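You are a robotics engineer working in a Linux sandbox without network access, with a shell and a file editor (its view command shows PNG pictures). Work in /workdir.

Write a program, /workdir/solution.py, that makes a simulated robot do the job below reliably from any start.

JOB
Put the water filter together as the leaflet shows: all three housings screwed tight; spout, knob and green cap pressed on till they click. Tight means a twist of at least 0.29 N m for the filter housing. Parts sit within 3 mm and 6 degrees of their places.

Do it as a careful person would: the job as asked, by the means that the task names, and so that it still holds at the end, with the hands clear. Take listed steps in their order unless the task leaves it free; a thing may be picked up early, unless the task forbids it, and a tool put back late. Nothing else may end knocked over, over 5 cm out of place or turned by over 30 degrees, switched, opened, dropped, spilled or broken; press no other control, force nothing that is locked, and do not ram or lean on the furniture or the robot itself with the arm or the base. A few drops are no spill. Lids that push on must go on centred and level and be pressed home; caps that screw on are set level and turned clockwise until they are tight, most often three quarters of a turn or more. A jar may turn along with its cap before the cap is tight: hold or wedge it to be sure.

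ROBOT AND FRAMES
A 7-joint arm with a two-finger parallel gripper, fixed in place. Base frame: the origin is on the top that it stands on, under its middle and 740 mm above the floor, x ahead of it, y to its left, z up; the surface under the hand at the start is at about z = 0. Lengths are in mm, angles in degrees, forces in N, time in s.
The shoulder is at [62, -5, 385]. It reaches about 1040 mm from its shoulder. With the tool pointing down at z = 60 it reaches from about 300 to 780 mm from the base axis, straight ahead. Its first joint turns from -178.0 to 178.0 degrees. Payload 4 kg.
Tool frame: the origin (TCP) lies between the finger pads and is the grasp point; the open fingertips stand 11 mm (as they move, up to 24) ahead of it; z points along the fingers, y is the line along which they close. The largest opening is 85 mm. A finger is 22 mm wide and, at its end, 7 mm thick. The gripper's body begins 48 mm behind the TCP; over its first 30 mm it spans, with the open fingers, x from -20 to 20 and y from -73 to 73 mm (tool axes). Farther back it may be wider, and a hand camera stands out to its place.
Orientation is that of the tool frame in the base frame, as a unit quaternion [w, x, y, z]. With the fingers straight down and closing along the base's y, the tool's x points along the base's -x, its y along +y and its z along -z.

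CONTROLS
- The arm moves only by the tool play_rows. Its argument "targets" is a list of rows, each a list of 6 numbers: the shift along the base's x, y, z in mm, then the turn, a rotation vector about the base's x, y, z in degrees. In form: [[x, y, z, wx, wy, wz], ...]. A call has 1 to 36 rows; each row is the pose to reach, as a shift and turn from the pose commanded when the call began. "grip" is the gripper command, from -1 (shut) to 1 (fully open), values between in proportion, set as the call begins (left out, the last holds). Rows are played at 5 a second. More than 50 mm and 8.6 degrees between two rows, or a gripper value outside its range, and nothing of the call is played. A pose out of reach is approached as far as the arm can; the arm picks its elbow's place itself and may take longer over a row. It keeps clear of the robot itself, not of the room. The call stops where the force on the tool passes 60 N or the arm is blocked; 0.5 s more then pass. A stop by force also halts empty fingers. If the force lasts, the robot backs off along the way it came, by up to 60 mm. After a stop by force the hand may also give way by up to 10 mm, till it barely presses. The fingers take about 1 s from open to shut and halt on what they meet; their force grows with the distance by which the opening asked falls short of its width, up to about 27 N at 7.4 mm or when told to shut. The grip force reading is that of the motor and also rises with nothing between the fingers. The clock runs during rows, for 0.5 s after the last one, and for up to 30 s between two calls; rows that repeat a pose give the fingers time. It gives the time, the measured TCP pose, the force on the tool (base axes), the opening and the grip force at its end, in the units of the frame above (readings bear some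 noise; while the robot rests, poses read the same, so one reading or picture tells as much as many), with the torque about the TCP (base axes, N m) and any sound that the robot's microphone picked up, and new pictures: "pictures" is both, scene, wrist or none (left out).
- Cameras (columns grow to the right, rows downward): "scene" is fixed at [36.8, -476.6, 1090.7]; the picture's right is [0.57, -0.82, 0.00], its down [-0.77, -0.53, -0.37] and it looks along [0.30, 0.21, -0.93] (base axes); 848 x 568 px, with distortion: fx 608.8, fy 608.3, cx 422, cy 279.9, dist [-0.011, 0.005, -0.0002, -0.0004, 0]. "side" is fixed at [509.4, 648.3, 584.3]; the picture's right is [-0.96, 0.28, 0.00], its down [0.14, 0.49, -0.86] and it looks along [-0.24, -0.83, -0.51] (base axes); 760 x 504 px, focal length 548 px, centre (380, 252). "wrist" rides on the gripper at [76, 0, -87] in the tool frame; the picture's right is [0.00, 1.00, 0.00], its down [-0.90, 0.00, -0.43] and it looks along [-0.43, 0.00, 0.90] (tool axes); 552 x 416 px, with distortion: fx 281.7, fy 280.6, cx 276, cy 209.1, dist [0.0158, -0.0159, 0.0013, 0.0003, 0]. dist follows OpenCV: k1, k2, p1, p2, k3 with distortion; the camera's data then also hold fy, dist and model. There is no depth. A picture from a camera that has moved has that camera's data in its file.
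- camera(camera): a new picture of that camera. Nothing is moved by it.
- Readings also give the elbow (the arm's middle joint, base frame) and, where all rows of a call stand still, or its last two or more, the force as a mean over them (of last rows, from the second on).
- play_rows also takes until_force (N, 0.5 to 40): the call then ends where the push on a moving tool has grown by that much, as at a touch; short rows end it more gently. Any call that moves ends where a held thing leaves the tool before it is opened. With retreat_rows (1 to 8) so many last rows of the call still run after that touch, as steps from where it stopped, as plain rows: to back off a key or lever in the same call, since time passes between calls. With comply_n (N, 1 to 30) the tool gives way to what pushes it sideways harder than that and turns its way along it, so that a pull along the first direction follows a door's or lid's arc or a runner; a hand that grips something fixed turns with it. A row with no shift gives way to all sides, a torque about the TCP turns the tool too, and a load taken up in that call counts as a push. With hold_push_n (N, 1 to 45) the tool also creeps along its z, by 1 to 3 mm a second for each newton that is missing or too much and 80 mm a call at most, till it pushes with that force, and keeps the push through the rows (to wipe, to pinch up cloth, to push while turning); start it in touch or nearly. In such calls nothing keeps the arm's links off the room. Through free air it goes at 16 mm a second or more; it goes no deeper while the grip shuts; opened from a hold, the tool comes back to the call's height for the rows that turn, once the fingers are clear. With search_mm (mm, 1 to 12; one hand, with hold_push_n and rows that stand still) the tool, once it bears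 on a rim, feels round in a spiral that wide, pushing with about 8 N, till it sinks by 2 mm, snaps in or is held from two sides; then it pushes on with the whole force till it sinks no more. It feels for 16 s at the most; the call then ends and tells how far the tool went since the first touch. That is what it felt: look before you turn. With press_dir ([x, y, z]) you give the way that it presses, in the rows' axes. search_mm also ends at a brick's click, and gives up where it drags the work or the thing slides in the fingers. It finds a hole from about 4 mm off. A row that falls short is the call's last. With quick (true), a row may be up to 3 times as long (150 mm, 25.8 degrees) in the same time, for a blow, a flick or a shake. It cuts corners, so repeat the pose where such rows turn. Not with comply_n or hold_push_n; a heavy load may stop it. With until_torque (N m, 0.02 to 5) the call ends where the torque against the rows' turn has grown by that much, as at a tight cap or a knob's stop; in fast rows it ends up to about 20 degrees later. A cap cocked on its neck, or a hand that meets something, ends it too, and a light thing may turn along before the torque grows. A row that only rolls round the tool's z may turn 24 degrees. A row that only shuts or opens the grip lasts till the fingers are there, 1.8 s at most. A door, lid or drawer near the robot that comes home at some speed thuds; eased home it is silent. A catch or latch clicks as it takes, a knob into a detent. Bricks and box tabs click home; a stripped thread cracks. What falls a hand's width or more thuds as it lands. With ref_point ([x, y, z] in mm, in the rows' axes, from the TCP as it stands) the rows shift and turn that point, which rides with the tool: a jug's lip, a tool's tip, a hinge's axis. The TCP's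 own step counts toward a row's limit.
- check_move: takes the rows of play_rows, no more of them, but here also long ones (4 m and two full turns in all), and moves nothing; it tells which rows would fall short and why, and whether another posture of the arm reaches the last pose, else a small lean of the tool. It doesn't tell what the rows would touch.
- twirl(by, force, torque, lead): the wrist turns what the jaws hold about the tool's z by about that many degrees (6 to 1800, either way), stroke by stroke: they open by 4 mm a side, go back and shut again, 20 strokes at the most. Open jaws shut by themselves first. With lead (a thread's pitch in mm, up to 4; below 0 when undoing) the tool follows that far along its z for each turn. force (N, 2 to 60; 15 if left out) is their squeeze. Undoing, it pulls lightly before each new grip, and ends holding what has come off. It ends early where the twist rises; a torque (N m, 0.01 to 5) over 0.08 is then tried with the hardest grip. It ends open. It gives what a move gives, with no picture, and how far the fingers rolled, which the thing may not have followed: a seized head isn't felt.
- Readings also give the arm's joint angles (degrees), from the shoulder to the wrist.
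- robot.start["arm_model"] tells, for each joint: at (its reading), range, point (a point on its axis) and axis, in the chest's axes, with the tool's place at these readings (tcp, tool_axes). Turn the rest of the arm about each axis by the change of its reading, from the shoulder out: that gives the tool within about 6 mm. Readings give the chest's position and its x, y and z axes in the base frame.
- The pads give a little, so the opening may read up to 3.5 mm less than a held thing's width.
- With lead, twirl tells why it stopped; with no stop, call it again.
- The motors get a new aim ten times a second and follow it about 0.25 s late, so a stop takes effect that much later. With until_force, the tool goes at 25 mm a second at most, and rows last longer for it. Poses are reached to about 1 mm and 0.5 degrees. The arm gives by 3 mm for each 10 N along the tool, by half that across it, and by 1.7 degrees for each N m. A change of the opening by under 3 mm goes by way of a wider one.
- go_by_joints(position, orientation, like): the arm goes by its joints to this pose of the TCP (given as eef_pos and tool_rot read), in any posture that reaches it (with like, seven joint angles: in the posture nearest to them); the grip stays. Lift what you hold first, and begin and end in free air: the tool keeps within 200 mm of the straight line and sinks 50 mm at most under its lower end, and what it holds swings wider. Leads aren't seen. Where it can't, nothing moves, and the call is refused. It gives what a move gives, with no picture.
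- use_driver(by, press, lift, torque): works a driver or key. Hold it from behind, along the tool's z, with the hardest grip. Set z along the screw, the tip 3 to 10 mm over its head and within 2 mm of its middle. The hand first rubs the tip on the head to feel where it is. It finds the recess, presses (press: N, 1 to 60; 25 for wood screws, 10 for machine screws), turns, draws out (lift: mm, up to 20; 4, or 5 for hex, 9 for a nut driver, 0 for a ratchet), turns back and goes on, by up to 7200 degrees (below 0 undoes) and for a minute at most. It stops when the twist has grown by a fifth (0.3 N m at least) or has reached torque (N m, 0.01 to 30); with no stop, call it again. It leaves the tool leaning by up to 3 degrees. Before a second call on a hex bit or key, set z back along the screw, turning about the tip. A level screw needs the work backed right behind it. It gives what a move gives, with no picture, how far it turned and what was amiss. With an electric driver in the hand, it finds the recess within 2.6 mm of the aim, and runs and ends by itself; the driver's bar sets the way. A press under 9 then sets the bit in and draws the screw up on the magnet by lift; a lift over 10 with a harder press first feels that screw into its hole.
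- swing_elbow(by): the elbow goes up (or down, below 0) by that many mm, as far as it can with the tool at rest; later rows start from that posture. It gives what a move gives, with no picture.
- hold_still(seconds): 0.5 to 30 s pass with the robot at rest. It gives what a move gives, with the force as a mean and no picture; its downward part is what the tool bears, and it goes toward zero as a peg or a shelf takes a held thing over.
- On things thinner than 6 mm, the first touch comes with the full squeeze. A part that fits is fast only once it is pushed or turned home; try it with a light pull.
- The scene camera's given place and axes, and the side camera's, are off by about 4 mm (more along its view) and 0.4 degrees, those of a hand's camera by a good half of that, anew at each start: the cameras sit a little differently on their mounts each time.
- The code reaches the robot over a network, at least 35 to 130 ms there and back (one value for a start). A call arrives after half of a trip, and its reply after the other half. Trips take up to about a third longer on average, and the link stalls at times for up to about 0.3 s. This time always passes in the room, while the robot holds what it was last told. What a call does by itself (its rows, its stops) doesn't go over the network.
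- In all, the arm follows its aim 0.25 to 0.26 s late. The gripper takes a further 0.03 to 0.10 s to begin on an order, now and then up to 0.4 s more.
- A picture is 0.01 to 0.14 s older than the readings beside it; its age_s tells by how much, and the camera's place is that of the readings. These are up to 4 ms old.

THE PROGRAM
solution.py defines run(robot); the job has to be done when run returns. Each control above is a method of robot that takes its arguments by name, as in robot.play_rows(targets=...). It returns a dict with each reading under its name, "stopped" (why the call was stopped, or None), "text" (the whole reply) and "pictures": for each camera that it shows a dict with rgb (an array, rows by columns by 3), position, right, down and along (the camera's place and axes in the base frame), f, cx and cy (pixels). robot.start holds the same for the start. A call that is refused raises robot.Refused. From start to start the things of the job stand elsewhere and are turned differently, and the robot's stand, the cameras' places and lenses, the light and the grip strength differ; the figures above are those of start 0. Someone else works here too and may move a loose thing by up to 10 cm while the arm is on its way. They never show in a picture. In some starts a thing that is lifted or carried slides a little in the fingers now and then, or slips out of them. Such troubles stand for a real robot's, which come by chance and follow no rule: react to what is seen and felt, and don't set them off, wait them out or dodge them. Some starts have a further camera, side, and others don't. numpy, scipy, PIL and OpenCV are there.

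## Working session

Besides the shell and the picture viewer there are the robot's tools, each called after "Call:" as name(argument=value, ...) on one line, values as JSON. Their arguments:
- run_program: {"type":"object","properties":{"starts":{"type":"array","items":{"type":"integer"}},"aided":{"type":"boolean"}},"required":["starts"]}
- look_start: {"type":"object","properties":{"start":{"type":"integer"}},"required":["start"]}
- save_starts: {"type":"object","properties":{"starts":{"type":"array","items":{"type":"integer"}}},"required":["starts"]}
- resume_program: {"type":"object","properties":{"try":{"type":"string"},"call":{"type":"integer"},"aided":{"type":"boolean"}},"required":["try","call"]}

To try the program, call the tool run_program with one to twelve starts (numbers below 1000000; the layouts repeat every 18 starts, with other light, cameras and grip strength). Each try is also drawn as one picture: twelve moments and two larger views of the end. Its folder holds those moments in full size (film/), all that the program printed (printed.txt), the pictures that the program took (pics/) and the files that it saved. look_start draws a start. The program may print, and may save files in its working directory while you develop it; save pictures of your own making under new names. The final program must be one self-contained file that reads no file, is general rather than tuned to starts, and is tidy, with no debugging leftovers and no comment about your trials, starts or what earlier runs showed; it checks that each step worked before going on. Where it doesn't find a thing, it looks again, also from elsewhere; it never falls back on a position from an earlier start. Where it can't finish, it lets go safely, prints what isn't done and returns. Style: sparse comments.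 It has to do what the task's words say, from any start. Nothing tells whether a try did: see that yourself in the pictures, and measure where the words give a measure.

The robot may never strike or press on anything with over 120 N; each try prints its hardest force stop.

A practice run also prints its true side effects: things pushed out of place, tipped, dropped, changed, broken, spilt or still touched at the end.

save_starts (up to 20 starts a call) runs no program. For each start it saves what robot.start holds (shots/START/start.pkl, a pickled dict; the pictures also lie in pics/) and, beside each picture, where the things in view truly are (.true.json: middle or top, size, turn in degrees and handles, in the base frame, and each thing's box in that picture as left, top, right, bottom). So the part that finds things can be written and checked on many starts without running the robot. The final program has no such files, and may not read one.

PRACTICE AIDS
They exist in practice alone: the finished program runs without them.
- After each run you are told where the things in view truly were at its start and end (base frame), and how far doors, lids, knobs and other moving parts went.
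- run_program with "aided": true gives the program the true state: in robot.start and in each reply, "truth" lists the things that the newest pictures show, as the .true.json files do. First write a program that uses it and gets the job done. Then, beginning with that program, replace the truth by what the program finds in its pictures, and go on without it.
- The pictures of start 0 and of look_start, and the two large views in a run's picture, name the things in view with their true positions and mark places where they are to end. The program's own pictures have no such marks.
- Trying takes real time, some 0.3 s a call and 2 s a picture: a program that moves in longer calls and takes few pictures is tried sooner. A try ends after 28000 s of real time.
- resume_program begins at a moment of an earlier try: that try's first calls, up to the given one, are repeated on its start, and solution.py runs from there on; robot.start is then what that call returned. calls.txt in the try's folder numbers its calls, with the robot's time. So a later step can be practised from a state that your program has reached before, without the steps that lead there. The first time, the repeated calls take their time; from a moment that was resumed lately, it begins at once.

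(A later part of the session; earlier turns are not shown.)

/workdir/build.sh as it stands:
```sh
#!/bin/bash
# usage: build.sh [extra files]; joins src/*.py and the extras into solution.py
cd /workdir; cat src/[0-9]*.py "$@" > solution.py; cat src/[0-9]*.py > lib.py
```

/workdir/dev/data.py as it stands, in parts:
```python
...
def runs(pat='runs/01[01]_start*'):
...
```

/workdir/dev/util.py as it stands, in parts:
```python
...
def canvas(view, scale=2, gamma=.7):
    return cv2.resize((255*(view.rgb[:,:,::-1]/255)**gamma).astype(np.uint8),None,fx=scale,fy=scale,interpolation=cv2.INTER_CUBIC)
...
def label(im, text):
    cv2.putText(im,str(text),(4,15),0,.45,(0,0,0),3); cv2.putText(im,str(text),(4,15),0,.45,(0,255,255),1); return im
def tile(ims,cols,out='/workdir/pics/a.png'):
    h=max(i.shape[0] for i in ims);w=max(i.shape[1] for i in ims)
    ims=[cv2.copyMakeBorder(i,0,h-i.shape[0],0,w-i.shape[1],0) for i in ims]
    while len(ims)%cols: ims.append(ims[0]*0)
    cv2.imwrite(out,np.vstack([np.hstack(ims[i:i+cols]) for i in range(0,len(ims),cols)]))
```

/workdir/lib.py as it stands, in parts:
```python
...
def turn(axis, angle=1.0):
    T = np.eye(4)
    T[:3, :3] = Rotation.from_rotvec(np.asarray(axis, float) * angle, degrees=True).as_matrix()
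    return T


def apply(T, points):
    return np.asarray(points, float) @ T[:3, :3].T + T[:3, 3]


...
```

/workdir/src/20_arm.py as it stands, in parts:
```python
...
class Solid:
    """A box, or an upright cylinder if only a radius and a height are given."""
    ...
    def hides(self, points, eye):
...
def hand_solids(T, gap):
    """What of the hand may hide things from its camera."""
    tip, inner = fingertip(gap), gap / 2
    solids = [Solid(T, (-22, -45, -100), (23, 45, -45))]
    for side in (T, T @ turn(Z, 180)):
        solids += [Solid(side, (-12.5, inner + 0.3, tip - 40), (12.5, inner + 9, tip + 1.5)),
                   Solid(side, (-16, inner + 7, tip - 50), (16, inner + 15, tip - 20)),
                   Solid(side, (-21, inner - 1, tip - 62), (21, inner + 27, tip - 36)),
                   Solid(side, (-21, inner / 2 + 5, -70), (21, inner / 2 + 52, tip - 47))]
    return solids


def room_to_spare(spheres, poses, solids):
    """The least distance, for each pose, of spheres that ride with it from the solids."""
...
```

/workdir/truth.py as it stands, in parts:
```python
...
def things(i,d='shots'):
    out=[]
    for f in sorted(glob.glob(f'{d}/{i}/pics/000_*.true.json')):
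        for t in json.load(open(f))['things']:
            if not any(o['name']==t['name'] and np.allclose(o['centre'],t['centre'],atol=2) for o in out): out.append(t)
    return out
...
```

```bash
cd /workdir && cat src/30_motion.py src/40_room.py src/50_view.py
```

```text
# ---------------------------------------------------------------- moving

class Mover:
    """Keeps track of the commanded pose and of what was heard, and finds ways through free air."""

    def __init__(self, robot):
        self.robot = robot
        self.arm = Arm(robot.start)
        self.sounds = []
        self.note(robot.start)
        self.aim = self.pose
        self.opening = self.gap

    def note(self, reply):
        self.reply = reply
        self.stopped = reply['stopped'] or ('out of reach' if 'out of reach' in reply['text'] else '')
        w, *v = reply['tool_rot']
        self.pose = shift(*reply['eef_pos'])
        self.pose[:3, :3] = Rotation.from_quat([*v, w]).as_matrix()
        self.joints = np.array(reply['joint angles'], float)
        self.force = np.array(reply.get('mean force', reply['ft_force']), float)
        self.gap = reply['finger_gap']
        self.sounds += re.findall(r'snap|click|pop|crack|thud', str(reply.get('heard', '')))

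    def play(self, poses, opening=None, **options):
        """One call. Tells whether all of its rows were played."""
        rows = [[*(T[:3, 3] - self.aim[:3, 3]), *rotvec(T[:3, :3] @ self.aim[:3, :3].T)] for T in poses]
        if opening is not None:
            self.opening = float(np.clip(opening, 0, 85))
            options['grip'] = self.opening / 42.5 - 1
        self.note(self.robot.play_rows(targets=np.round(rows, 3).tolist(), pictures='none', **options))
        if "row's line" in self.stopped:
            way = np.array([T for A, B in zip([self.aim] + poses, poses) for T in between(A, B, 0.2, 1)])
            self.aim = way[np.linalg.norm(way[:, :3, 3] - self.pose[:3, 3], axis=1).argmin()]
        else:
            self.aim = self.pose if self.stopped else poses[-1]
        return not self.stopped

    def follow(self, poses, **options):
        for first in range(0, len(poses), 30):
            if not self.play(poses[first:first + 30], **options):
                raise Trouble(f'a move ended early: {self.stopped}')

    def line(self, T, step=30.0, **options):
        self.follow(between(self.aim, T, step), **options)

    def grip(self, opening):
        self.play([self.aim] * 2, opening)

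    def touch(self, T, force, step):
        """Goes toward T until the push has grown by force. Tells whether it did."""
        poses = between(self.aim, T, step, 2)
        return not all(self.play(poses[k:k + 36], until_force=force) for k in range(0, len(poses), 36))

    def settle(self, T, within=0.5):
        """Circles in on T, so that no joint is left sticking short of it."""
        spiral = [shift(*r * np.array([np.cos(a), np.sin(a), 0.4 * np.sin(a / 2)])) @ T
                  for a, r in zip(np.arange(8) * np.pi / 2, np.linspace(1.3, 0.2, 8))]
        for _ in range(4):
            if np.linalg.norm((self.pose - T)[:2, 3]) < within and np.linalg.norm(self.aim - T) < 0.01:
                return
            self.follow(between(self.aim, T, 4, 2) + spiral + [T])

    def swing(self, T, posture):
        x, y, z, w = Rotation.from_matrix(T[:3, :3]).as_quat()
        try:
            self.note(self.robot.go_by_joints(position=T[:3, 3].tolist(), orientation=[w, x, y, z],
                                              like=posture.tolist()))
        except self.robot.Refused:
            poses = [self.aim]
            for via in [*self.arm.forward(joint_way([self.joints, posture], 8))[0][:-1], T]:
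                poses += between(poses[-1], via)
            return self.follow(poses[1:])
        self.aim = self.pose if self.stopped else T
        if self.stopped:
            raise Trouble(f'a move ended early: {self.stopped}')

    def plan(self, goal, posture, spheres, solids):
        """Postures to pass: the shortest of a few routes, straight or over a height, that keeps clear."""
        arm = self.arm
        begin = arm.solve(self.aim, self.joints)[0][0]
        raised = []
        for T, q in ((self.aim, begin), (goal, posture)):
            ups, spare = arm.solve([shift(z=height) @ T for height in (35, 80, 150)], q)
            raised.append([[]] + [[up] for up in ups[spare > -1]])
        middles = [[]]
        for lean, bend in ((30, 112), (16, 105), (8, 100), (22, 88), (0, 118)):
            over = [np.clip([q[0], lean, 0, bend, 0, 180 - lean - bend, q[6] + q[4] * np.cos(np.radians(q[5]))],
                            arm.low, arm.high) for q in (begin, posture)]
            middles += [over, [(over[0] + over[1]) / 2]]
        routes = sorted((np.array([begin, *a, *middle, *b, posture]) for a in raised[0] for b in raised[1]
                         for middle in middles), key=lambda q: (np.abs(np.diff(q, axis=0)).max(1) + 15).sum())

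        def room(q):
            return np.minimum(room_to_spare(spheres, arm.forward(q)[0], solids + ROBOT_BODY), arm.room(q, solids))

        ends = room(np.array([begin, posture]))
        best, best_lack = None, 8.0
        for route in routes:
            way = joint_way(route, 2)
            at = arm.forward(way)[0][:, :3, 3]
            wanted = np.minimum(*(end - 1 + 0.1 * np.linalg.norm(at - T[:3, 3], axis=1)
                                  for end, T in zip(ends, (self.aim, goal))))
            lack = (np.minimum(wanted, 20) - room(way)).max()
            if lack < best_lack:
                best, best_lack = route, lack
            if lack <= 0:
                break
        if best is None:
            raise Trouble('no free way')
        return best

    def travel(self, goal, posture, spheres, solids):
        stops = joint_way(self.plan(goal, posture, spheres, solids), [70, 40, 90, 60, 400, 90, 400])
        for q in stops[:-1]:
            self.swing(self.arm.forward(q)[0][0], q)
        self.swing(goal, posture)


def joint_way(postures, step):
    """Postures on the straight joint moves from one to the next, without the first."""
    counts = (np.abs(np.diff(postures, axis=0)) / step).max(1).astype(int) + 1
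    return np.vstack([np.linspace(a, b, n + 1)[1:] for a, b, n in zip(postures, postures[1:], counts)])



# ---------------------------------------------------------------- the counter

def furniture(F):
    """What stands around the work, in the frame of the ring rack: x toward the back wall."""
    return {
        'counter': Solid(F, (-2000, -2000, -100), (2000, 2000, 0)),
        'back wall': Solid(F, (478, -2000, 0), (600, 2000, 2000)),
        'side wall': Solid(F, (-2000, -1200, 0), (2000, -1025, 2000)),
        'towel': Solid(F, (-800, -1200, 50), (-190, -935, 450)),
        'shelf': Solid(F, (225, -2000, 700), (600, 2000, 2000)),
        'leaflet': Solid(F @ shift(273) @ turn(Y, 27.5), (0, -548, 0), (6, -116, 306)),
        'easel': Solid(F, (380, -548, 0), (480, -116, 200)),
        'easel foot': Solid(F, (280, -548, 0), (480, -116, 6)),
        'jars': Solid(F, (150, -1030, 0), (470, -880, 110)),
        'green tray': Solid(F, (258, 92, 0), (480, 375, 30)),
        'yellow cloth': Solid(F, (270, 120, 0), (480, 345, 80)),
        'white tray': Solid(F, (-25, 135, 0), (250, 362, 55)),
    }

# ---------------------------------------------------------------- pictures

class View:
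    """A picture with its camera, and what of the hand is in the way."""

    def __init__(self, picture, hand=()):
        self.rgb = cv2.GaussianBlur(picture['rgb'].astype(np.float32), (0, 0), 0.6)
        self.given = shift(*picture['position'])
        self.given[:3, :3] = Rotation.from_matrix(
            np.transpose([picture['right'], picture['down'], picture['along']])).as_matrix()
        self.T = self.given
        self.hand = list(hand)
        self.focal = np.array([picture['f'], picture.get('fy', picture['f'])])
        self.centre = np.array([picture['cx'], picture['cy']]) - 0.5
        self.dist = np.array(picture.get('dist', np.zeros(5)), float)
        self.channels = {}

    @property
    def eye(self):
        return self.T[:3, 3]

    def project(self, points, T=None):
        T = self.T if T is None else T
        p = (np.asarray(points, float) - T[:3, 3]) @ T[:3, :3]
        depth = np.maximum(p[..., 2], 1)
        x, y = np.clip(p[..., 0] / depth, -30, 30), np.clip(p[..., 1] / depth, -30, 30)
        k1, k2, p1, p2, k3 = self.dist
        r2 = np.minimum(x * x + y * y, 2)
        gain = 1 + r2 * (k1 + r2 * (k2 + r2 * k3))
        bent = np.stack([x * gain + 2 * p1 * x * y + p2 * (r2 + 2 * x * x),
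                         y * gain + 2 * p2 * x * y + p1 * (r2 + 2 * y * y)], -1)
        return bent * self.focal + self.centre

    def sees(self, points, solids=()):
        pixels = self.project(points)
        seen = ((pixels > 4) & (pixels < np.array(self.rgb.shape[1::-1]) - 5)).all(-1)
        for solid in [*self.hand, *solids]:
            seen[seen] = ~solid.hides(points[seen], self.eye)
        return seen

    def channel(self, name):
        if name not in self.channels:
            r, g, b = np.moveaxis(np.log(self.rgb + 6), 2, 0)
            self.channels[name] = CHANNELS[name](r - g, b - g + 0.06, (r + g + b) / 3).astype(np.float32)
        return self.channels[name]

    def sample(self, name, pixels):
        image = self.channel(name)
        flat = np.reshape(pixels, (-1, 2)).astype(np.float32)
        grid = np.resize(flat, (len(flat) // 512 + 1, 512, 2))
        values = cv2.remap(image, grid[..., 0], grid[..., 1], cv2.INTER_LINEAR, borderMode=cv2.BORDER_REPLICATE)
        return values.reshape(-1, *image.shape[2:])[:len(flat)].reshape(pixels.shape[:-1] + image.shape[2:])


def ramp(x, low, high):
    return np.clip((x - low) / (high - low), 0, 1)


# Each is made of the logarithms of red over green, blue over green, and brightness.
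CHANNELS = {
    'pale': lambda u, v, w: v - u,
    'blue': lambda u, v, w: np.maximum(v - u, -0.1),
    'red': lambda u, v, w: np.maximum(u + v, -0.1),
    'green': lambda u, v, w: np.maximum(-u - v, -0.1),
    'orange': lambda u, v, w: 1.2 * (u - v),
    'dark': lambda u, v, w: -w,
    'light': lambda u, v, w: w,
    'any': lambda u, v, w: np.dstack([2 * u, 2 * v, 1.5 * w]),
    'neutral': lambda u, v, w: ramp(np.hypot(u, v), 0.3, 0.15),
}


class Hull:
    """A convex piece, told from what is behind it by a channel."""

    def __init__(self, cloud, channel):
        self.cloud, self.channel = cloud, channel

    def outline(self, view, T):
        """Points of the silhouette in the thing's frame, and their outward normals in the picture."""
        pixels = view.project(apply(T, self.cloud))
        order = cv2.convexHull(pixels.astype(np.float32), returnPoints=False)[:, 0]
        order = np.append(order, order[0])
        along = np.append(0, np.cumsum(np.linalg.norm(np.diff(self.cloud[order], axis=0), axis=1) + 1e-9))
        marks = np.linspace(0, along[-1], int(np.clip(along[-1] / 2.5, 40, 220)), endpoint=False)
        points = np.stack([np.interp(marks, along, self.cloud[order, k]) for k in range(3)], 1)
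        tangent = unit(np.diff(pixels[order], axis=0))[np.searchsorted(along, marks, 'right') - 1]
        return points, tangent[:, ::-1] * [1, -1]


class Tube:
    """A round tube along a line of points."""

    def __init__(self, line, radius, channel):
        self.line, self.radius, self.channel = line, radius, channel

    def outline(self, view, T):
        across = self.radius * unit(np.cross(np.gradient(self.line, axis=0), apply(inv(T), view.eye) - self.line))
        points = np.vstack([self.line + across, self.line - across])
        return points, unit(view.project(apply(T, points)) - view.project(apply(T, np.vstack([self.line] * 2))))


def find_edges(view, pixels, normals, channel, reach):
    """Where the channel falls most steeply along each normal: the offset in pixels, and the fall."""
    s = np.arange(-reach - 1.5, reach + 1.6, 0.5)
    profile = view.sample(channel, pixels[:, None] + s[:, None] * normals[:, None])
    fall = profile[:, :-4] - profile[:, 4:]
    if fall.ndim == 3:
        fall = np.linalg.norm(fall, axis=2)
    s = s[3:-3]
    peaks = fall[:, 1:-1] * ((fall[:, 1:-1] >= fall[:, :-2]) & (fall[:, 1:-1] >= fall[:, 2:]))
    rows, k = np.arange(len(fall)), (np.sqrt(np.maximum(peaks, 0)) * (1 - 0.4 * (s / reach) ** 2)).argmax(1)
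    a, b, c = fall[rows, k], fall[rows, k + 1], fall[rows, k + 2]
    return s[k] + 0.25 * np.clip((c - a) / np.maximum(2 * b - a - c, 1e-6), -1, 1), peaks[rows, k]


def moved(p):
    return shift(*p[:3]) @ turn(p[3:6])


class Fit:
    """Moves a thing until its outlines lie on edges in the views.

    It may shift and turn in the frame axes by about leeway; with six more figures the camera's mount may too.
    score is the share of the visible outline that lies on an edge, seen the share that is visible.
    """

    def __init__(self, views, pieces, T, axes, leeway, solids=(), reaches=(7, 4, 2.5, 2)):
        leeway = np.array([*leeway, 0, 0, 0, 0, 0, 0][:12], float)
        free = np.flatnonzero(leeway)
        local, p = inv(axes) @ T, np.zeros(12)

        def misses(p):
            pose, mount = axes @ moved(p) @ local, moved(p[6:])
            return np.concatenate([((view.project(apply(pose, points), view.T @ mount) - pixels) * normals).sum(1)
                                   for view, points, pixels, normals, _ in found])

        self.T, self.mount, self.score, self.seen = T, np.eye(4), 0.0, 0.0
        for reach in reaches:
            found, total = [], 0
            for view in views:
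                for piece in pieces:
                    points, normals = piece.outline(view, self.T)
                    seen = view.sees(apply(self.T, points), solids)
                    total += len(seen)
                    if seen.any():
                        points, normals = points[seen], normals[seen]
                        pixels = view.project(apply(self.T, points), view.T @ self.mount)
                        offset, fall = find_edges(view, pixels, normals, piece.channel, reach)
                        found.append((view, points, pixels + offset[:, None] * normals, normals, fall))
            if not found:
                return
            sure = ramp(np.concatenate([entry[-1] for entry in found]), 0.03, 0.12)
            for _ in range(3):
                miss = misses(p)
                weight = sure / (1 + (miss / (0.25 * reach)) ** 2) / reach
                J = np.stack([misses(p + 0.1 * np.eye(12)[k]) - miss for k in free], 1) * 10
                p[free] -= np.linalg.solve(J.T * weight @ J + np.diag(leeway[free] ** -2.0),
                                           J.T * weight @ miss + p[free] / leeway[free] ** 2)
            self.T, self.mount = axes @ moved(p) @ local, moved(p[6:])
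            self.score = float(np.mean(sure * ramp(np.abs(misses(p)), 1.3, 0.6)))
            self.seen = len(sure) / total
```

```bash
cd /workdir && cat dev/base.py dev/e2.py dev/e4.py dev/util.py dev/data.py dev/log.sh
```

```text
import json
class Dev(Mover):
    def __init__(s, robot):
        super().__init__(robot)
        s.things = robot.start['truth']
        R = [t for t in s.things if t['name'] == 'sealing ring']
        s.F = shift(*np.mean([t['centre'][:2] for t in R], 0)) @ turn(Z, R[0]['yaw'] + 90)
        s.furn = list(furniture(s.F).values())
        s.log = []
    def note(s, reply):
        if reply.get('truth'): s.T_last = reply['truth']
        return super().note(reply)
    def get(s, name):
        return [t for t in s.things if name in t['name']]
    def T(s, t, z=None):
        return shift(*t['centre'][:2], t['foot_top_z'][0] if z is None else z) @ turn(Z, t['yaw'])
    def solids(s, skip=None):
        out = list(s.furn)
        for t in s.things:
            if t is skip: continue
            h = np.array(t['size']) / 2
            if 'base' in t['name'] or 'spout' in t['name']:
                out.append(Solid(shift(*t['centre']) @ turn(Z, t['yaw']), -h, h))
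            else:
                out.append(post(shift(*t['centre']), h[0], -h[2], h[2]))
        return out
    def show(s, tag=''):
        r = s.reply
        extra = {k: v for k, v in r.items() if k not in ('clock','eef_pos','tool_rot','ft_force','torque','finger_gap','grasp_force','joint angles','stopped','text','pictures','elbow','chest position','chest axes','truth') and not k.startswith('joints allow')}
        print(tag, r['clock'], 'aim', np.round(s.aim[:3, 3], 1), 'err', np.round(s.pose[:3, 3] - s.aim[:3, 3], 1), np.round(rotvec(s.pose[:3,:3] @ s.aim[:3,:3].T), 1), 'F', r['ft_force'], 'T', r['torque'], 'gap', r['finger_gap'], r['grasp_force'], np.round(r['joint angles']), (r['stopped'] or '')[:50], extra or '')
    def best(s, cands, cost, gap=85, skip=None, need=3):
        cands = np.array(cands); q, spare = s.arm.solve(cands); sol = s.solids(skip)
        room = np.minimum(room_to_spare(hand_spheres(gap), cands, sol + ROBOT_BODY), s.arm.room(q, sol))
        c = np.array(cost, float) + 1e4 * (spare < 0) + 1e4 * (room < need)
        i = c.argmin()
        return (cands[i], q[i]) if c[i] < 1e4 else None
    def view(s, P, yaw, tilt=0, at=(10, 0, 45), tag=''):
        cands = []; cost = []
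        for dy in range(-40, 41, 10):
            for back in (0, 20, 40, 80):
                cands.append(shift(*P) @ pointing(yaw + dy, tilt) @ shift(*-np.array(at)) @ shift(z=-back)); cost.append(abs(dy) + back)
        b = s.best(cands, cost, need=8)
        if b is None: print('no view', tag, P, yaw, tilt); return
        s.travel(*b, hand_spheres(85), s.solids(), pictures='wrist'); s.show(tag); print('   planned', np.round(b[1]))
        s.log.append(dict(tag=tag, pose=s.pose.tolist()))
        json.dump(s.log, open('log.json', 'w'))
def quat(T):
    x, y, z, w = Rotation.from_matrix(T[:3, :3]).as_quat(); return [w, x, y, z]
def run(robot):
    m = Dev(robot)
    bt = m.get('base')[0]
    B = m.T(bt, 0) @ shift(y=-9.5)
    def say(tag):
        m.show(tag)
    def goto(T, q, gap, skip, extra=None, **o):
        sp = hand_spheres(gap)
        if extra is not None and len(extra): sp = np.vstack([sp, extra])
        m.travel(T, q, sp, m.solids(skip), **o)
    def settle(T, **o):
        for k in range(3):
            m.play(between(m.aim, T, 6) + [shift(*np.array([np.cos(a), np.sin(a), 0.5 * np.sin(a * .5)]) * r) @ T for a, r in zip(np.arange(8) * np.pi / 2, np.linspace(1.6, 0.2, 8))] + [T], **o)
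            o = {}
            say('settled')
            if np.linalg.norm(m.pose[:2, 3] - T[:2, 3]) < 0.45: break
    def pick(t, width, z_tip, open_by=24, yaw=None, P=None):
        P = np.array(t['centre'], float) if P is None else P; az = heading(P - (60, 0, 0))
        zt = z_tip + fingertip(width)
        yaws = np.arange(-180, 180, 10) if yaw is None else wrap(np.array(yaw) - az)
        c = [shift(P[0], P[1], zt) @ pointing(az + y) for y in yaws]
        T, q = m.best(c, np.abs(np.abs(yaws) - 100), width + open_by, t, need=1)
        up = shift(z=t['foot_top_z'][1] - z_tip + 30) @ T
        goto(up, m.arm.solve(up, q)[0][0], width + open_by, None, opening=width + open_by); say('above ' + t['name'])
        m.line(T, 20); settle(T)
        m.play([T] * 2, 0); say('shut')
        m.line(shift(z=t['foot_top_z'][1] - z_tip + 40) @ T); say('lifted')
        return zt - t['foot_top_z'][0]
    def carry(t, xy, z_foot, held, width, clear, yaw=None):
        P = apply(B, (*xy, 0)); az = heading(P - (60, 0, 0))
        yaws = np.arange(-180, 180, 10) if yaw is None else wrap(np.array(yaw) - az)
        c = [shift(P[0], P[1], z_foot + held) @ pointing(az + y) for y in yaws]
        m.things.remove(bt)
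        T, q = m.best(c, np.abs(np.abs(yaws) - 100), width + 10, t, need=1)
        m.things.append(bt)
        up = shift(z=clear + 20) @ T
        extra = np.array([(0, 0, held - k, width / 2, 3) for k in np.arange(width / 2, t['size'][2] + 1, 12)])
        goto(up, m.arm.solve(up, q)[0][0], width, t, extra); say('over place')
        settle(shift(z=clear) @ T, pictures='wrist')
        t['centre'] = [P[0], P[1], z_foot + t['size'][2] / 2]; t['foot_top_z'] = [z_foot, z_foot + t['size'][2]]
        return T
    def lower(T, force, extra=3, step=1.5):
        a = m.aim
        if not m.play(between(a, shift(z=T[2, 3] - extra - a[2, 3]) @ a, step)[:36], until_force=force):
            m.aim = shift(z=m.pose[2, 3] - a[2, 3]) @ a
        say(f'lowered {force}')
        print('      height over seat', np.round(m.pose[:3, 3] - T[:3, 3], 1))
        return m.pose[2, 3] - T[2, 3]
    def search(T):
        m.play([m.aim] * 8, hold_push_n=8, search_mm=4); m.aim = m.pose; say(f'search')
        print('      height over seat', np.round(m.pose[:3, 3] - T[:3, 3], 1))
    def leave(width, up=40):
        m.play([m.aim] * 2, width + 12); say('open')
        m.line(shift(z=up) @ m.aim, pictures='wrist'); say('left')
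        print('      TRUTH', [(x['name'], x['centre'], x['tilt'], x['yaw'], x['foot_top_z']) for x in m.T_last if np.hypot(*(np.array(x['centre'][:2]) - m.aim[:2, 3])) < 35])
    for name, xy, w in (('vent', (-65, -44), 18), ('knob', (122, -36), 26)):
        t = m.get(name)[0]
        held = pick(t, w, t['foot_top_z'][0] + 4)
        T = carry(t, xy, 40, held, w, 14)
        if lower(T, 3, 1, 1) > 5: search(T)
        lower(T, 17, 7, 0.6)
        leave(w)
    necks = [(-108, 14), (-22, 14), (64, 14)]
    for t, xy in zip(m.get('ring'), necks):
        held = pick(t, 58, 10, 12, yaw=[90, -90])
        T = carry(t, xy, 40, held, 58, 22)
        lower(shift(z=3) @ T, 3, 0)
        leave(58)
    for name, xy in zip(('sediment', 'carbon', 'mineral'), necks):
        t = m.get(name)[0]
        held = pick(t, 35, t['foot_top_z'][1] - 32)
        T = carry(t, xy, 40, held, 35, 22)
        if lower(T, 3) > 7: search(T)
        lower(T, 10, 6, 0.6)
        leave(35, 50)
    for t, xy in zip(m.get('stopper'), necks):
        held = pick(t, 26, t['foot_top_z'][0] + 8)
        T = carry(t, xy, 125.5, held, 26, 12)
        if lower(T, 3) > 4: search(T)
        lower(T, 8, 6, 0.6)
        lower(T, 14, 8, 0.6)
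        leave(26)
    for t, xy in zip(m.get('housing'), necks):
        held = pick(t, 58, t['foot_top_z'][1] - 20, 20)
        T = carry(t, xy, 40, held, 58, 110)
        m.line(shift(z=25) @ T, 15); settle(shift(z=18) @ T)
        lower(T, 4, 0, 1)
        for k in range(3):
            m.note(robot.twirl(by=720, force=25, torque=0.4, lead=3)); say('twirl'); print(m.reply['text'][-500:]); m.aim = m.pose
            print('      height over seat', np.round(m.pose[:3, 3] - T[:3, 3], 1))
            if k == 1 or m.reply['stopped']: break
        leave(62, 50)
    t = m.get('spout')[0]
    P = apply(m.T(t), (-27, 0, 0))
    held = pick(t, 11, t['foot_top_z'][0] + 2 + 92, 24, yaw=[t['yaw'], t['yaw'] + 180], P=P) - 2
    rel = wrap(heading(-m.aim[:3, 0]) - t['yaw'])
    T = carry(t, (126, 30), 40, held, 11, 24, yaw=[bt['yaw'] + rel])
    if lower(T, 3) > 9: search(T)
    lower(T, 10, 6, 0.6)
    lower(T, 17, 7, 0.6)
    leave(11, 70)
    m.line(shift(z=80) @ m.aim, pictures='both')
def run(robot):
    m = Dev(robot)
    sol = m.solids()
    def pic(tag, cam='wrist'):
        r = robot.camera(camera=cam)
        pass
        m.log.append(dict(tag=tag, pose=m.pose.tolist(), gap=m.gap)); json.dump(m.log, open('log.json', 'w'))
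    def look(P, dist, tag, want=None, gap=85):
        ray = np.array([-0.26, 0, 0.966]); cands = []; cost = []
        az = heading(P - (60, 0, 0))
        for yaw in range(-180, 180, 15):
            for tilt in (-25, -12, 0, 15, 30):
                for side in (0, 20, -20, 35, -35):
                    cands.append(shift(*P) @ turn(Z, yaw) @ turn(X, side) @ pointing(0, tilt) @ shift(*-(np.array([76, 0, -87]) + ray * dist)))
                    cost.append(abs(tilt + 12) + abs(side) + (0 if want is None else abs(wrap(2 * (yaw - want))) / 4))
        cands = np.array(cands); q, spare = m.arm.solve(cands); ok = spare > 0
        cands, q, cost = cands[ok], q[ok], np.array(cost)[ok] + 0.1 * np.abs(q[ok] - m.joints).max(1)
        room = np.minimum(room_to_spare(hand_spheres(gap), cands, sol + ROBOT_BODY), m.arm.room(q, sol))
        i = (cost + 1e4 * (room < 20)).argmin()
        if room[i] < 20: print('no view', tag); return
        m.travel(cands[i], q[i], hand_spheres(85), sol); pic(tag)
    az = heading(m.aim[:3, 3] - (60, 0, 0))
    T = shift(60) @ turn(Z, az) @ shift(300, 0, 330) @ pointing(90)
    m.swing(T, m.arm.solve(T)[0][0]); pic('home'); pic('scene', 'scene')
    for y in (50, -150, -340, -560, -780):
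        look(apply(m.F, (110, y, 0)), 450, 'survey', heading(m.F[:3, 1]))
    for name in ('knob', 'spout', 'sediment', 'carbon'):
        t = m.get(name)[0]
        look(np.array(t['centre'], float), 190 + t['size'][2] * .6, name)
    B = m.T(m.get('base')[0], 40)
    for x in (70, -70):
        look(apply(B, (x, 0, 0)), 210, 'base')
    for t in m.get('stopper'):
        if t['tilt'] > 3:
            look(np.array(t['centre'], float), 190, 'stopper'); look(np.array(t['centre'], float), 190, 'stopper', heading(m.aim[:3, 0]) + 90)
import sys; sys.path.insert(0,'/workdir')
from lib import *
import geo, glob, json
CAM = shift(76, 0, -87); CAM[:3, :3] = Rotation.from_matrix(np.transpose([[0,1,0],[-.9026,0,-.4305],[-.4305,0,.9026]])).as_matrix()
def V(f, gap=85, pose=None):
    v = View(geo.load(f[:-4] if f.endswith('.png') else f))
    if 'wrist' in f:
        v.tool = v.given @ inv(CAM) if pose is None else np.array(pose)
        v.hand = hand_solids(v.tool, gap)
    return v
def canvas(view, scale=2, gamma=.7):
    return cv2.resize((255*(view.rgb[:,:,::-1]/255)**gamma).astype(np.uint8),None,fx=scale,fy=scale,interpolation=cv2.INTER_CUBIC)
def draw(view, pts, col=(0,255,255), im=None, scale=2, r=12):
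    if im is None: im=canvas(view, scale)
    for p in pts:
        if np.isfinite(p).all() and np.abs(p).max()<5000: cv2.circle(im,tuple(np.round(((p+.5)*scale-.5)*16).astype(int).tolist()),r,col,-1,cv2.LINE_AA,4)
    return im
def overlay(view, pieces, T, scale=2, im=None, solids=(), col=(0,255,255)):
    if im is None: im=canvas(view, scale)
    for pc in pieces:
        P=apply(T,pc.outline(view,T)[0]); s=view.sees(P,solids)
        draw(view,view.project(P[s]),col,im,scale); draw(view,view.project(P[~s]),(0,0,255),im,scale)
    return im
def crop(im, view, P, size, scale):
    c=((view.project(np.array(P,float))+.5)*scale).astype(int); im=cv2.copyMakeBorder(im,size,size,size,size,0); c=np.clip(c,0,np.array(im.shape[1::-1])-2*size)+size
    return im[c[1]-size//2:c[1]+size//2,c[0]-size//2:c[0]+size//2].copy()
def label(im, text):
    cv2.putText(im,str(text),(4,15),0,.45,(0,0,0),3); cv2.putText(im,str(text),(4,15),0,.45,(0,255,255),1); return im
def tile(ims,cols,out='/workdir/pics/a.png'):
    h=max(i.shape[0] for i in ims);w=max(i.shape[1] for i in ims)
    ims=[cv2.copyMakeBorder(i,0,h-i.shape[0],0,w-i.shape[1],0) for i in ims]
    while len(ims)%cols: ims.append(ims[0]*0)
    cv2.imwrite(out,np.vstack([np.hstack(ims[i:i+cols]) for i in range(0,len(ims),cols)]))
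from dev.util import *
from truth import things
import pickle, os
def runs(pat='runs/01[01]_start*'):
    out = []
    for d in sorted(glob.glob(pat), key=lambda d: int(d.split('start')[1])):
        s = int(d.split('start')[1]); T = things(s % 18)
        log = json.load(open(d + '/log.json'))
        fs = [f for f in sorted(glob.glob(d + '/pics/*.png')) if not os.path.basename(f).startswith('000')]
        R = [t for t in T if t['name'] == 'sealing ring']
        F = shift(*np.mean([t['centre'][:2] for t in R], 0)) @ turn(Z, R[0]['yaw'] + 90)
        out.append(dict(dir=d, start=s, things=T, F=F, log=log, files=fs))
    return out
def key(t):
    return [k for k in ('vent', 'knob', 'stopper', 'sediment', 'carbon', 'mineral', 'housing', 'spout', 'ring', 'base') if k in t['name']][0]
cut -c1-420 $1/printed.txt | grep -v -E '^(down|lifted|above|over place|left)' | sed -E 's/aim \[[^]]*\] //; s/stopped in row ([0-9]+): the force on the tool chang[a-z ]*/row\1/; s/, .stopped in row [0-9]+.: .*//; s/\{.stopped in row [0-9]+.: .*//; s/err \[0. 0. 0.\] \[0. 0. 0.\]//; s/ +/ /g'
```

View /workdir/start0/pics/000_scene.png

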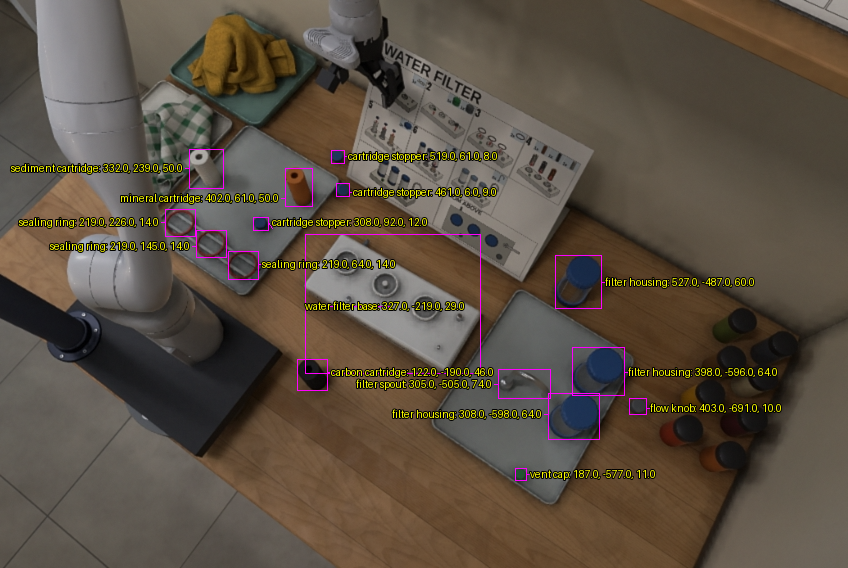

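```bash
cd /workdir && cat truth.py geo.py; ls runs; ls runs/010_start0 runs/010_start0/pics | head -60; cat runs/010_start0/log.json | head -c 600; python3 -c "
from truth import things
for t in things(0): print(t)
"
```

```text
import json,glob,pickle,numpy as np
def things(i,d='shots'):
    out=[]
    for f in sorted(glob.glob(f'{d}/{i}/pics/000_*.true.json')):
        for t in json.load(open(f))['things']:
            if not any(o['name']==t['name'] and np.allclose(o['centre'],t['centre'],atol=2) for o in out): out.append(t)
    return out
if __name__=='__main__':
  for i in range(18):
    s=pickle.load(open(f'shots/{i}/start.pkl','rb'))
    T=things(i)
    b=[t for t in T if t['name']=='water filter base']
    print(i,'eef',s['eef_pos'],s['tool_rot'],'chest',s['chest position'],'cam',s['pictures']['scene']['position'],s['pictures']['scene']['f'],'side',s['pictures'].get('side',{}).get('position'),len(T), b[0]['centre'] if b else None, b[0]['yaw'] if b else None)
    if b:
        c=np.array(b[0]['centre']);a=np.radians(b[0]['yaw']);R=np.array([[np.cos(a),np.sin(a)],[-np.sin(a),np.cos(a)]])
        print('    ',' '.join(f"{t['name'].split()[-1][:4] if 'cartridge' not in t['name'].split()[-1] else t['name'][:4]}({int(t['centre'][0])},{int(t['centre'][1])},{int(t['centre'][2])}|r{int(np.hypot(*t['centre'][:2]))}{'|T%d'%t['tilt'] if t['tilt']>0 else ''})" for t in sorted(T,key=lambda t:t['name'])))
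import numpy as np, cv2, json
def load(p):
    c=json.load(open(p+'.json')); c={k:(np.array(v) if isinstance(v,list) else v) for k,v in c.items()}
    c['rgb']=cv2.imread(p+'.png')[:,:,::-1].copy(); return c
def KD(c):
    K=np.array([[c['f'],0,c['cx']],[0,c.get('fy',c['f']),c['cy']],[0,0,1.]]); return K,np.array(c.get('dist',np.zeros(5)),float)
def ray(c,uv):
    K,D=KD(c); n=cv2.undistortPoints(np.array(uv,float).reshape(-1,1,2),K,D).reshape(-1,2)
    return n[:,:1]*c['right']+n[:,1:]*c['down']+c['along']
def onz(c,uv,z):
    r=ray(c,uv); return c['position']+r*((z-c['position'][2])/r[:,2:])
def proj(c,P):
    K,D=KD(c); q=(np.array(P,float).reshape(-1,3)-c['position'])@np.array([c['right'],c['down'],c['along']]).T
    return cv2.projectPoints(q,np.zeros(3),np.zeros(3),K,D)[0].reshape(-1,2)
def tri(obs):
    A=np.zeros((3,3));b=np.zeros(3)
    for c,uv in obs:
        r=ray(c,uv)[0];r/=np.linalg.norm(r);M=np.eye(3)-np.outer(r,r);A+=M;b+=M@c['position']
    return np.linalg.solve(A,b)
002_start7
003_start0
004_start1
005_start5
006_start5
007_start5
008_start5
009_start5
010_start0
010_start12
010_start14
010_start16
010_start20
010_start3
010_start42
010_start9
011_start1
011_start101
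011_start121
011_start141
011_start161
011_start22
011_start43
011_start62
011_start82
runs/010_start0:
calls.txt
film
film.png
log.json
pics
printed.txt
solution.py

runs/010_start0/pics:
000_scene.json
000_scene.png
000_side.json
000_side.png
000_wrist.json
000_wrist.png
002_wrist.json
002_wrist.png
003_scene.json
003_scene.png
006_wrist.json
006_wrist.png
009_wrist.json
009_wrist.png
011_wrist.json
011_wrist.png
014_wrist.json
014_wrist.png
016_wrist.json
016_wrist.png
020_wrist.json
020_wrist.png
025_wrist.json
025_wrist.png
029_wrist.json
029_wrist.png
033_wrist.json
033_wrist.png
035_wrist.json
035_wrist.png
037_wrist.json
037_wrist.png
040_wrist.json
040_wrist.png
042_wrist.json
042_wrist.png
[{"tag": "home", "pose": [[-0.0395800419958005, -0.9992000799920009, 0.005711428857114289, 359.3], [-0.9992120787921208, 0.03959604039596049, 0.002715728427157284, -12.0], [-0.0029397060293970606, -0.005599440055994401, -0.9999800019998001, 330.1], [0.0, 0.0, 0.0, 1.0]], "gap": 85.3}, {"tag": "scene", "pose": [[-0.0395800419958005, -0.9992000799920009, 0.005711428857114289, 359.3], [-0.9992120787921208, 0.03959604039596049, 0.002715728427157284, -12.0], [-0.0029397060293970606, -0.005599440055994401, -0.9999800019998001, 330.1], [0.0, 0.0, 0.0, 1.0]], "gap": 85.3}, {"tag": "survey", "pose": [[{'name': 'water filter base', 'centre': [327.0, -219.0, 29.0], 'size': [310.0, 149.0, 58.0], 'yaw': -87.0, 'tilt': 0, 'foot_top_z': [0.0, 58.0], 'box': [305, 234, 480, 373]}
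{'name': 'sealing ring', 'centre': [219.0, 226.0, 14.0], 'size': [58.0, 58.0, 4.0], 'yaw': -90.0, 'tilt': 0, 'foot_top_z': [12.0, 16.0], 'box': [165, 209, 195, 236]}
{'name': 'sediment cartridge', 'centre': [332.0, 239.0, 50.0], 'size': [36.0, 34.0, 92.0], 'yaw': -139.0, 'tilt': 0, 'foot_top_z': [4.0, 96.0], 'box': [189, 149, 223, 188]}
{'name': 'cartridge stopper', 'centre': [461.0, 6.0, 9.0], 'size': [26.0, 26.0, 16.0], 'yaw': 11.0, 'tilt': 41, 'foot_top_z': [-7.0, 26.0], 'box': [336, 183, 349, 196]}
{'name': 'sealing ring', 'centre': [219.0, 145.0, 14.0], 'size': [58.0, 58.0, 4.0], 'yaw': -90.0, 'tilt': 0, 'foot_top_z': [12.0, 16.0], 'box': [196, 230, 226, 257]}
{'name': 'carbon cartridge', 'centre': [122.0, -190.0, 46.0], 'size': [36.0, 34.0, 92.0], 'yaw': 59.0, 'tilt': 0, 'foot_top_z': [0.0, 92.0], 'box': [297, 359, 327, 390]}
{'name': 'cartridge stopper', 'centre': [308.0, 92.0, 12.0], 'size': [26.0, 26.0, 16.0], 'yaw': -107.0, 'tilt': 0, 'foot_top_z': [4.0, 21.0], 'box': [253, 217, 268, 230]}
{'name': 'sealing ring', 'centre': [219.0, 64.0, 14.0], 'size': [58.0, 58.0, 4.0], 'yaw': -90.0, 'tilt': 0, 'foot_top_z': [12.0, 16.0], 'box': [228, 251, 258, 279]}
{'name': 'mineral cartridge', 'centre': [402.0, 61.0, 50.0], 'size': [36.0, 34.0, 92.0], 'yaw': 126.0, 'tilt': 0, 'foot_top_z': [4.0, 96.0], 'box': [285, 168, 312, 206]}
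{'name': 'cartridge stopper', 'centre': [519.0, 61.0, 8.0], 'size': [26.0, 26.0, 16.0], 'yaw': -2.0, 'tilt': 0, 'foot_top_z': [0.0, 17.0], 'box': [331, 150, 344, 163]}
{'name': 'filter housing', 'centre': [308.0, -598.0, 64.0], 'size': [58.0, 58.0, 119.0], 'yaw': -24.0, 'tilt': 0, 'foot_top_z': [4.0, 123.0], 'box': [548, 393, 599, 439]}
{'name': 'filter housing', 'centre': [527.0, -487.0, 60.0], 'size': [58.0, 58.0, 119.0], 'yaw': 166.0, 'tilt': 0, 'foot_top_z': [0.0, 119.0], 'box': [555, 255, 601, 308]}
{'name': 'filter housing', 'centre': [398.0, -596.0, 64.0], 'size': [58.0, 58.0, 119.0], 'yaw': 167.0, 'tilt': 0, 'foot_top_z': [4.0, 123.0], 'box': [572, 347, 624, 395]}
{'name': 'filter spout', 'centre': [305.0, -505.0, 74.0], 'size': [77.0, 22.0, 141.0], 'yaw': -90.0, 'tilt': 2, 'foot_top_z': [2.0, 146.0], 'box': [498, 369, 550, 398]}
{'name': 'flow knob', 'centre': [403.0, -691.0, 10.0], 'size': [26.0, 26.0, 20.0], 'yaw': 132.0, 'tilt': 0, 'foot_top_z': [0.0, 20.0], 'box': [629, 398, 646, 414]}
{'name': 'vent cap', 'centre': [187.0, -577.0, 11.0], 'size': [18.0, 18.0, 14.0], 'yaw': -133.0, 'tilt': 0, 'foot_top_z': [4.0, 19.0], 'box': [515, 468, 526, 480]}
```

```bash
cd /workdir && cat > t1.py <<'E'
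from dev.data import *
R=runs()
r=R[0]
ims=[]
for l,f in zip(r['log'],r['files']):
    if 'scene' in f: continue
    ims.append(label(canvas(V(f),1),l['tag']))
tile(ims[:12],3)
print([ (x['start'],len(x['log']),len(x['files'])) for x in R])
E
python3 t1.py
```

```text
[(0, 15, 15), (1, 15, 15), (3, 13, 13), (9, 13, 13), (12, 13, 13), (14, 15, 15), (16, 13, 13), (20, 13, 13), (22, 13, 13), (42, 13, 13), (43, 15, 15), (62, 13, 13), (82, 15, 15), (101, 13, 13), (121, 13, 13), (141, 15, 15), (161, 13, 13)]
```

View /workdir/pics/a.png

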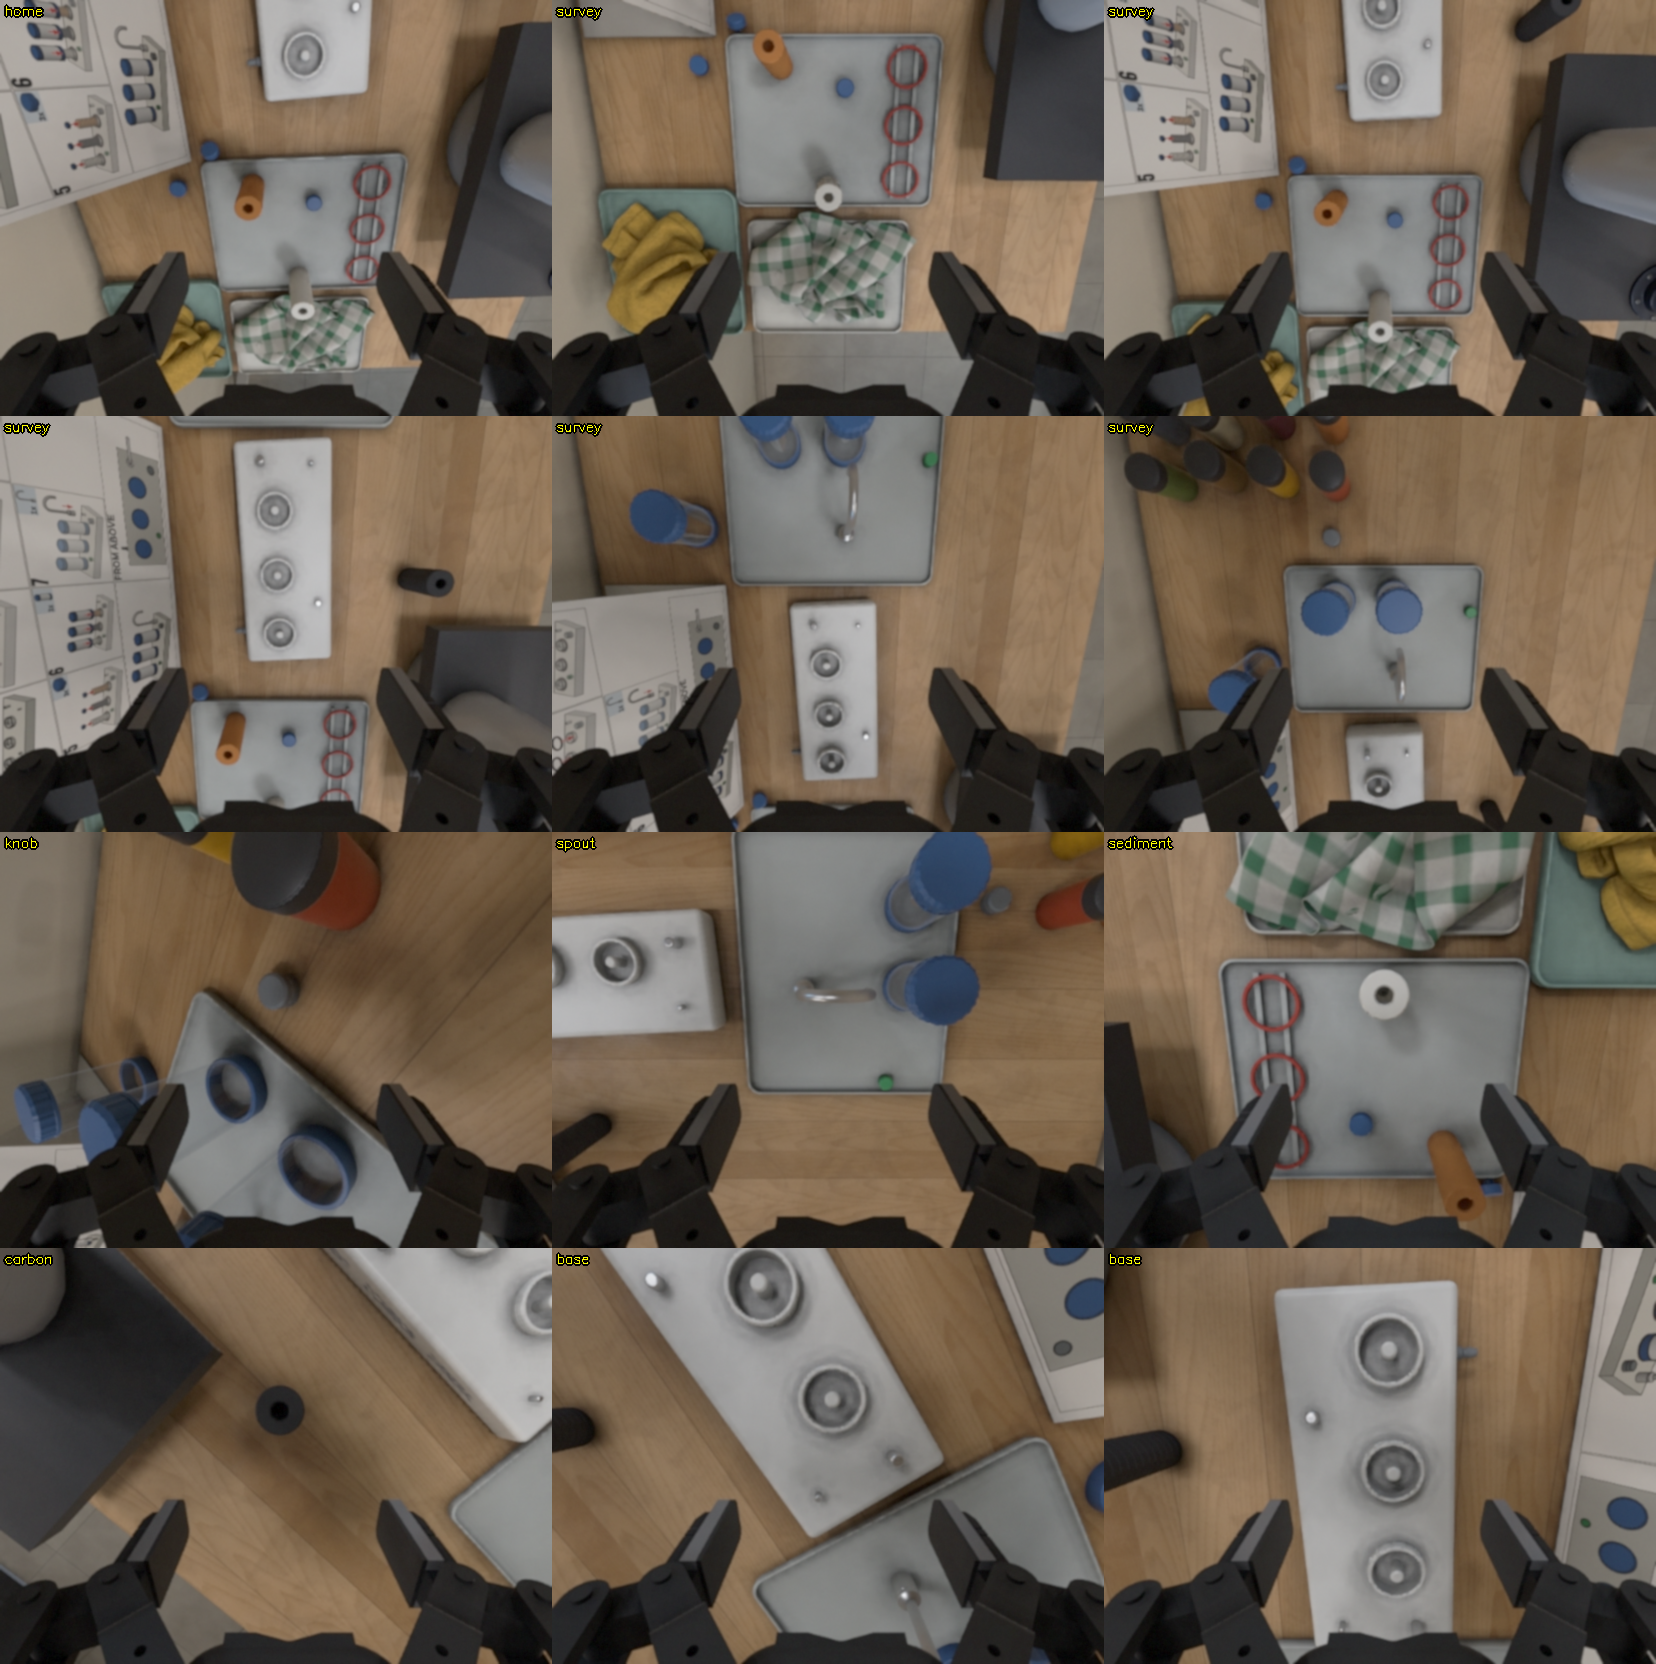

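```bash
cd /workdir && python3 - <<'E'
import re
s=open('src/20_arm.py').read()
a=s.index("    solids = [Solid(T, (-22, -45, -100)"); b=s.index("    return solids\n\n\ndef room_to_spare")
s=s[:a]+'''    solids = [Solid(T, (-22, -45, -100), (23, 45, -59))]
    for side in (T, T @ turn(Z, 180)):
        solids += [Solid(side, (-12, inner - 0.3, tip - 40), (12, inner + 8.5, tip - 0.5)),
                   Solid(side, (-16, inner + 7, tip - 50), (16, inner + 14, tip - 23)),
                   Solid(side, (-21, inner - 1, tip - 62), (21, inner + 25, tip - 40)),
                   Solid(side, (-21, inner / 2 + 5, -70), (21, inner / 2 + 52, tip - 52))]
'''+s[b:]
open('src/20_arm.py','w').write(s)
E
./build.sh; cat > t1.py <<'E'
from dev.data import *
ims=[]
for n,g in ((13,18),(29,26),(44,58),(86,35),(135,26),(183,58)):
    v=V(f'runs/009_start5/pics/{n:03d}_wrist.png',g)
    im=canvas(v,1.0,.55)
    yy,xx=np.mgrid[0:416,0:552]
    d=np.dstack([(xx-v.centre[0])/v.focal[0],(yy-v.centre[1])/v.focal[1],np.ones_like(xx)]).reshape(-1,3)
    P=apply(v.T,d*300)
    h=np.zeros(len(P),bool)
    for s in v.hand: h|=s.hides(P,v.eye)
    c,_=cv2.findContours(h.reshape(416,552).astype(np.uint8),cv2.RETR_LIST,cv2.CHAIN_APPROX_NONE)
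    cv2.drawContours(im,c,-1,(0,255,255),1)
    ims.append(im[130:])
tile(ims,3)
E
python3 t1.py
```

```text
(no output)
```

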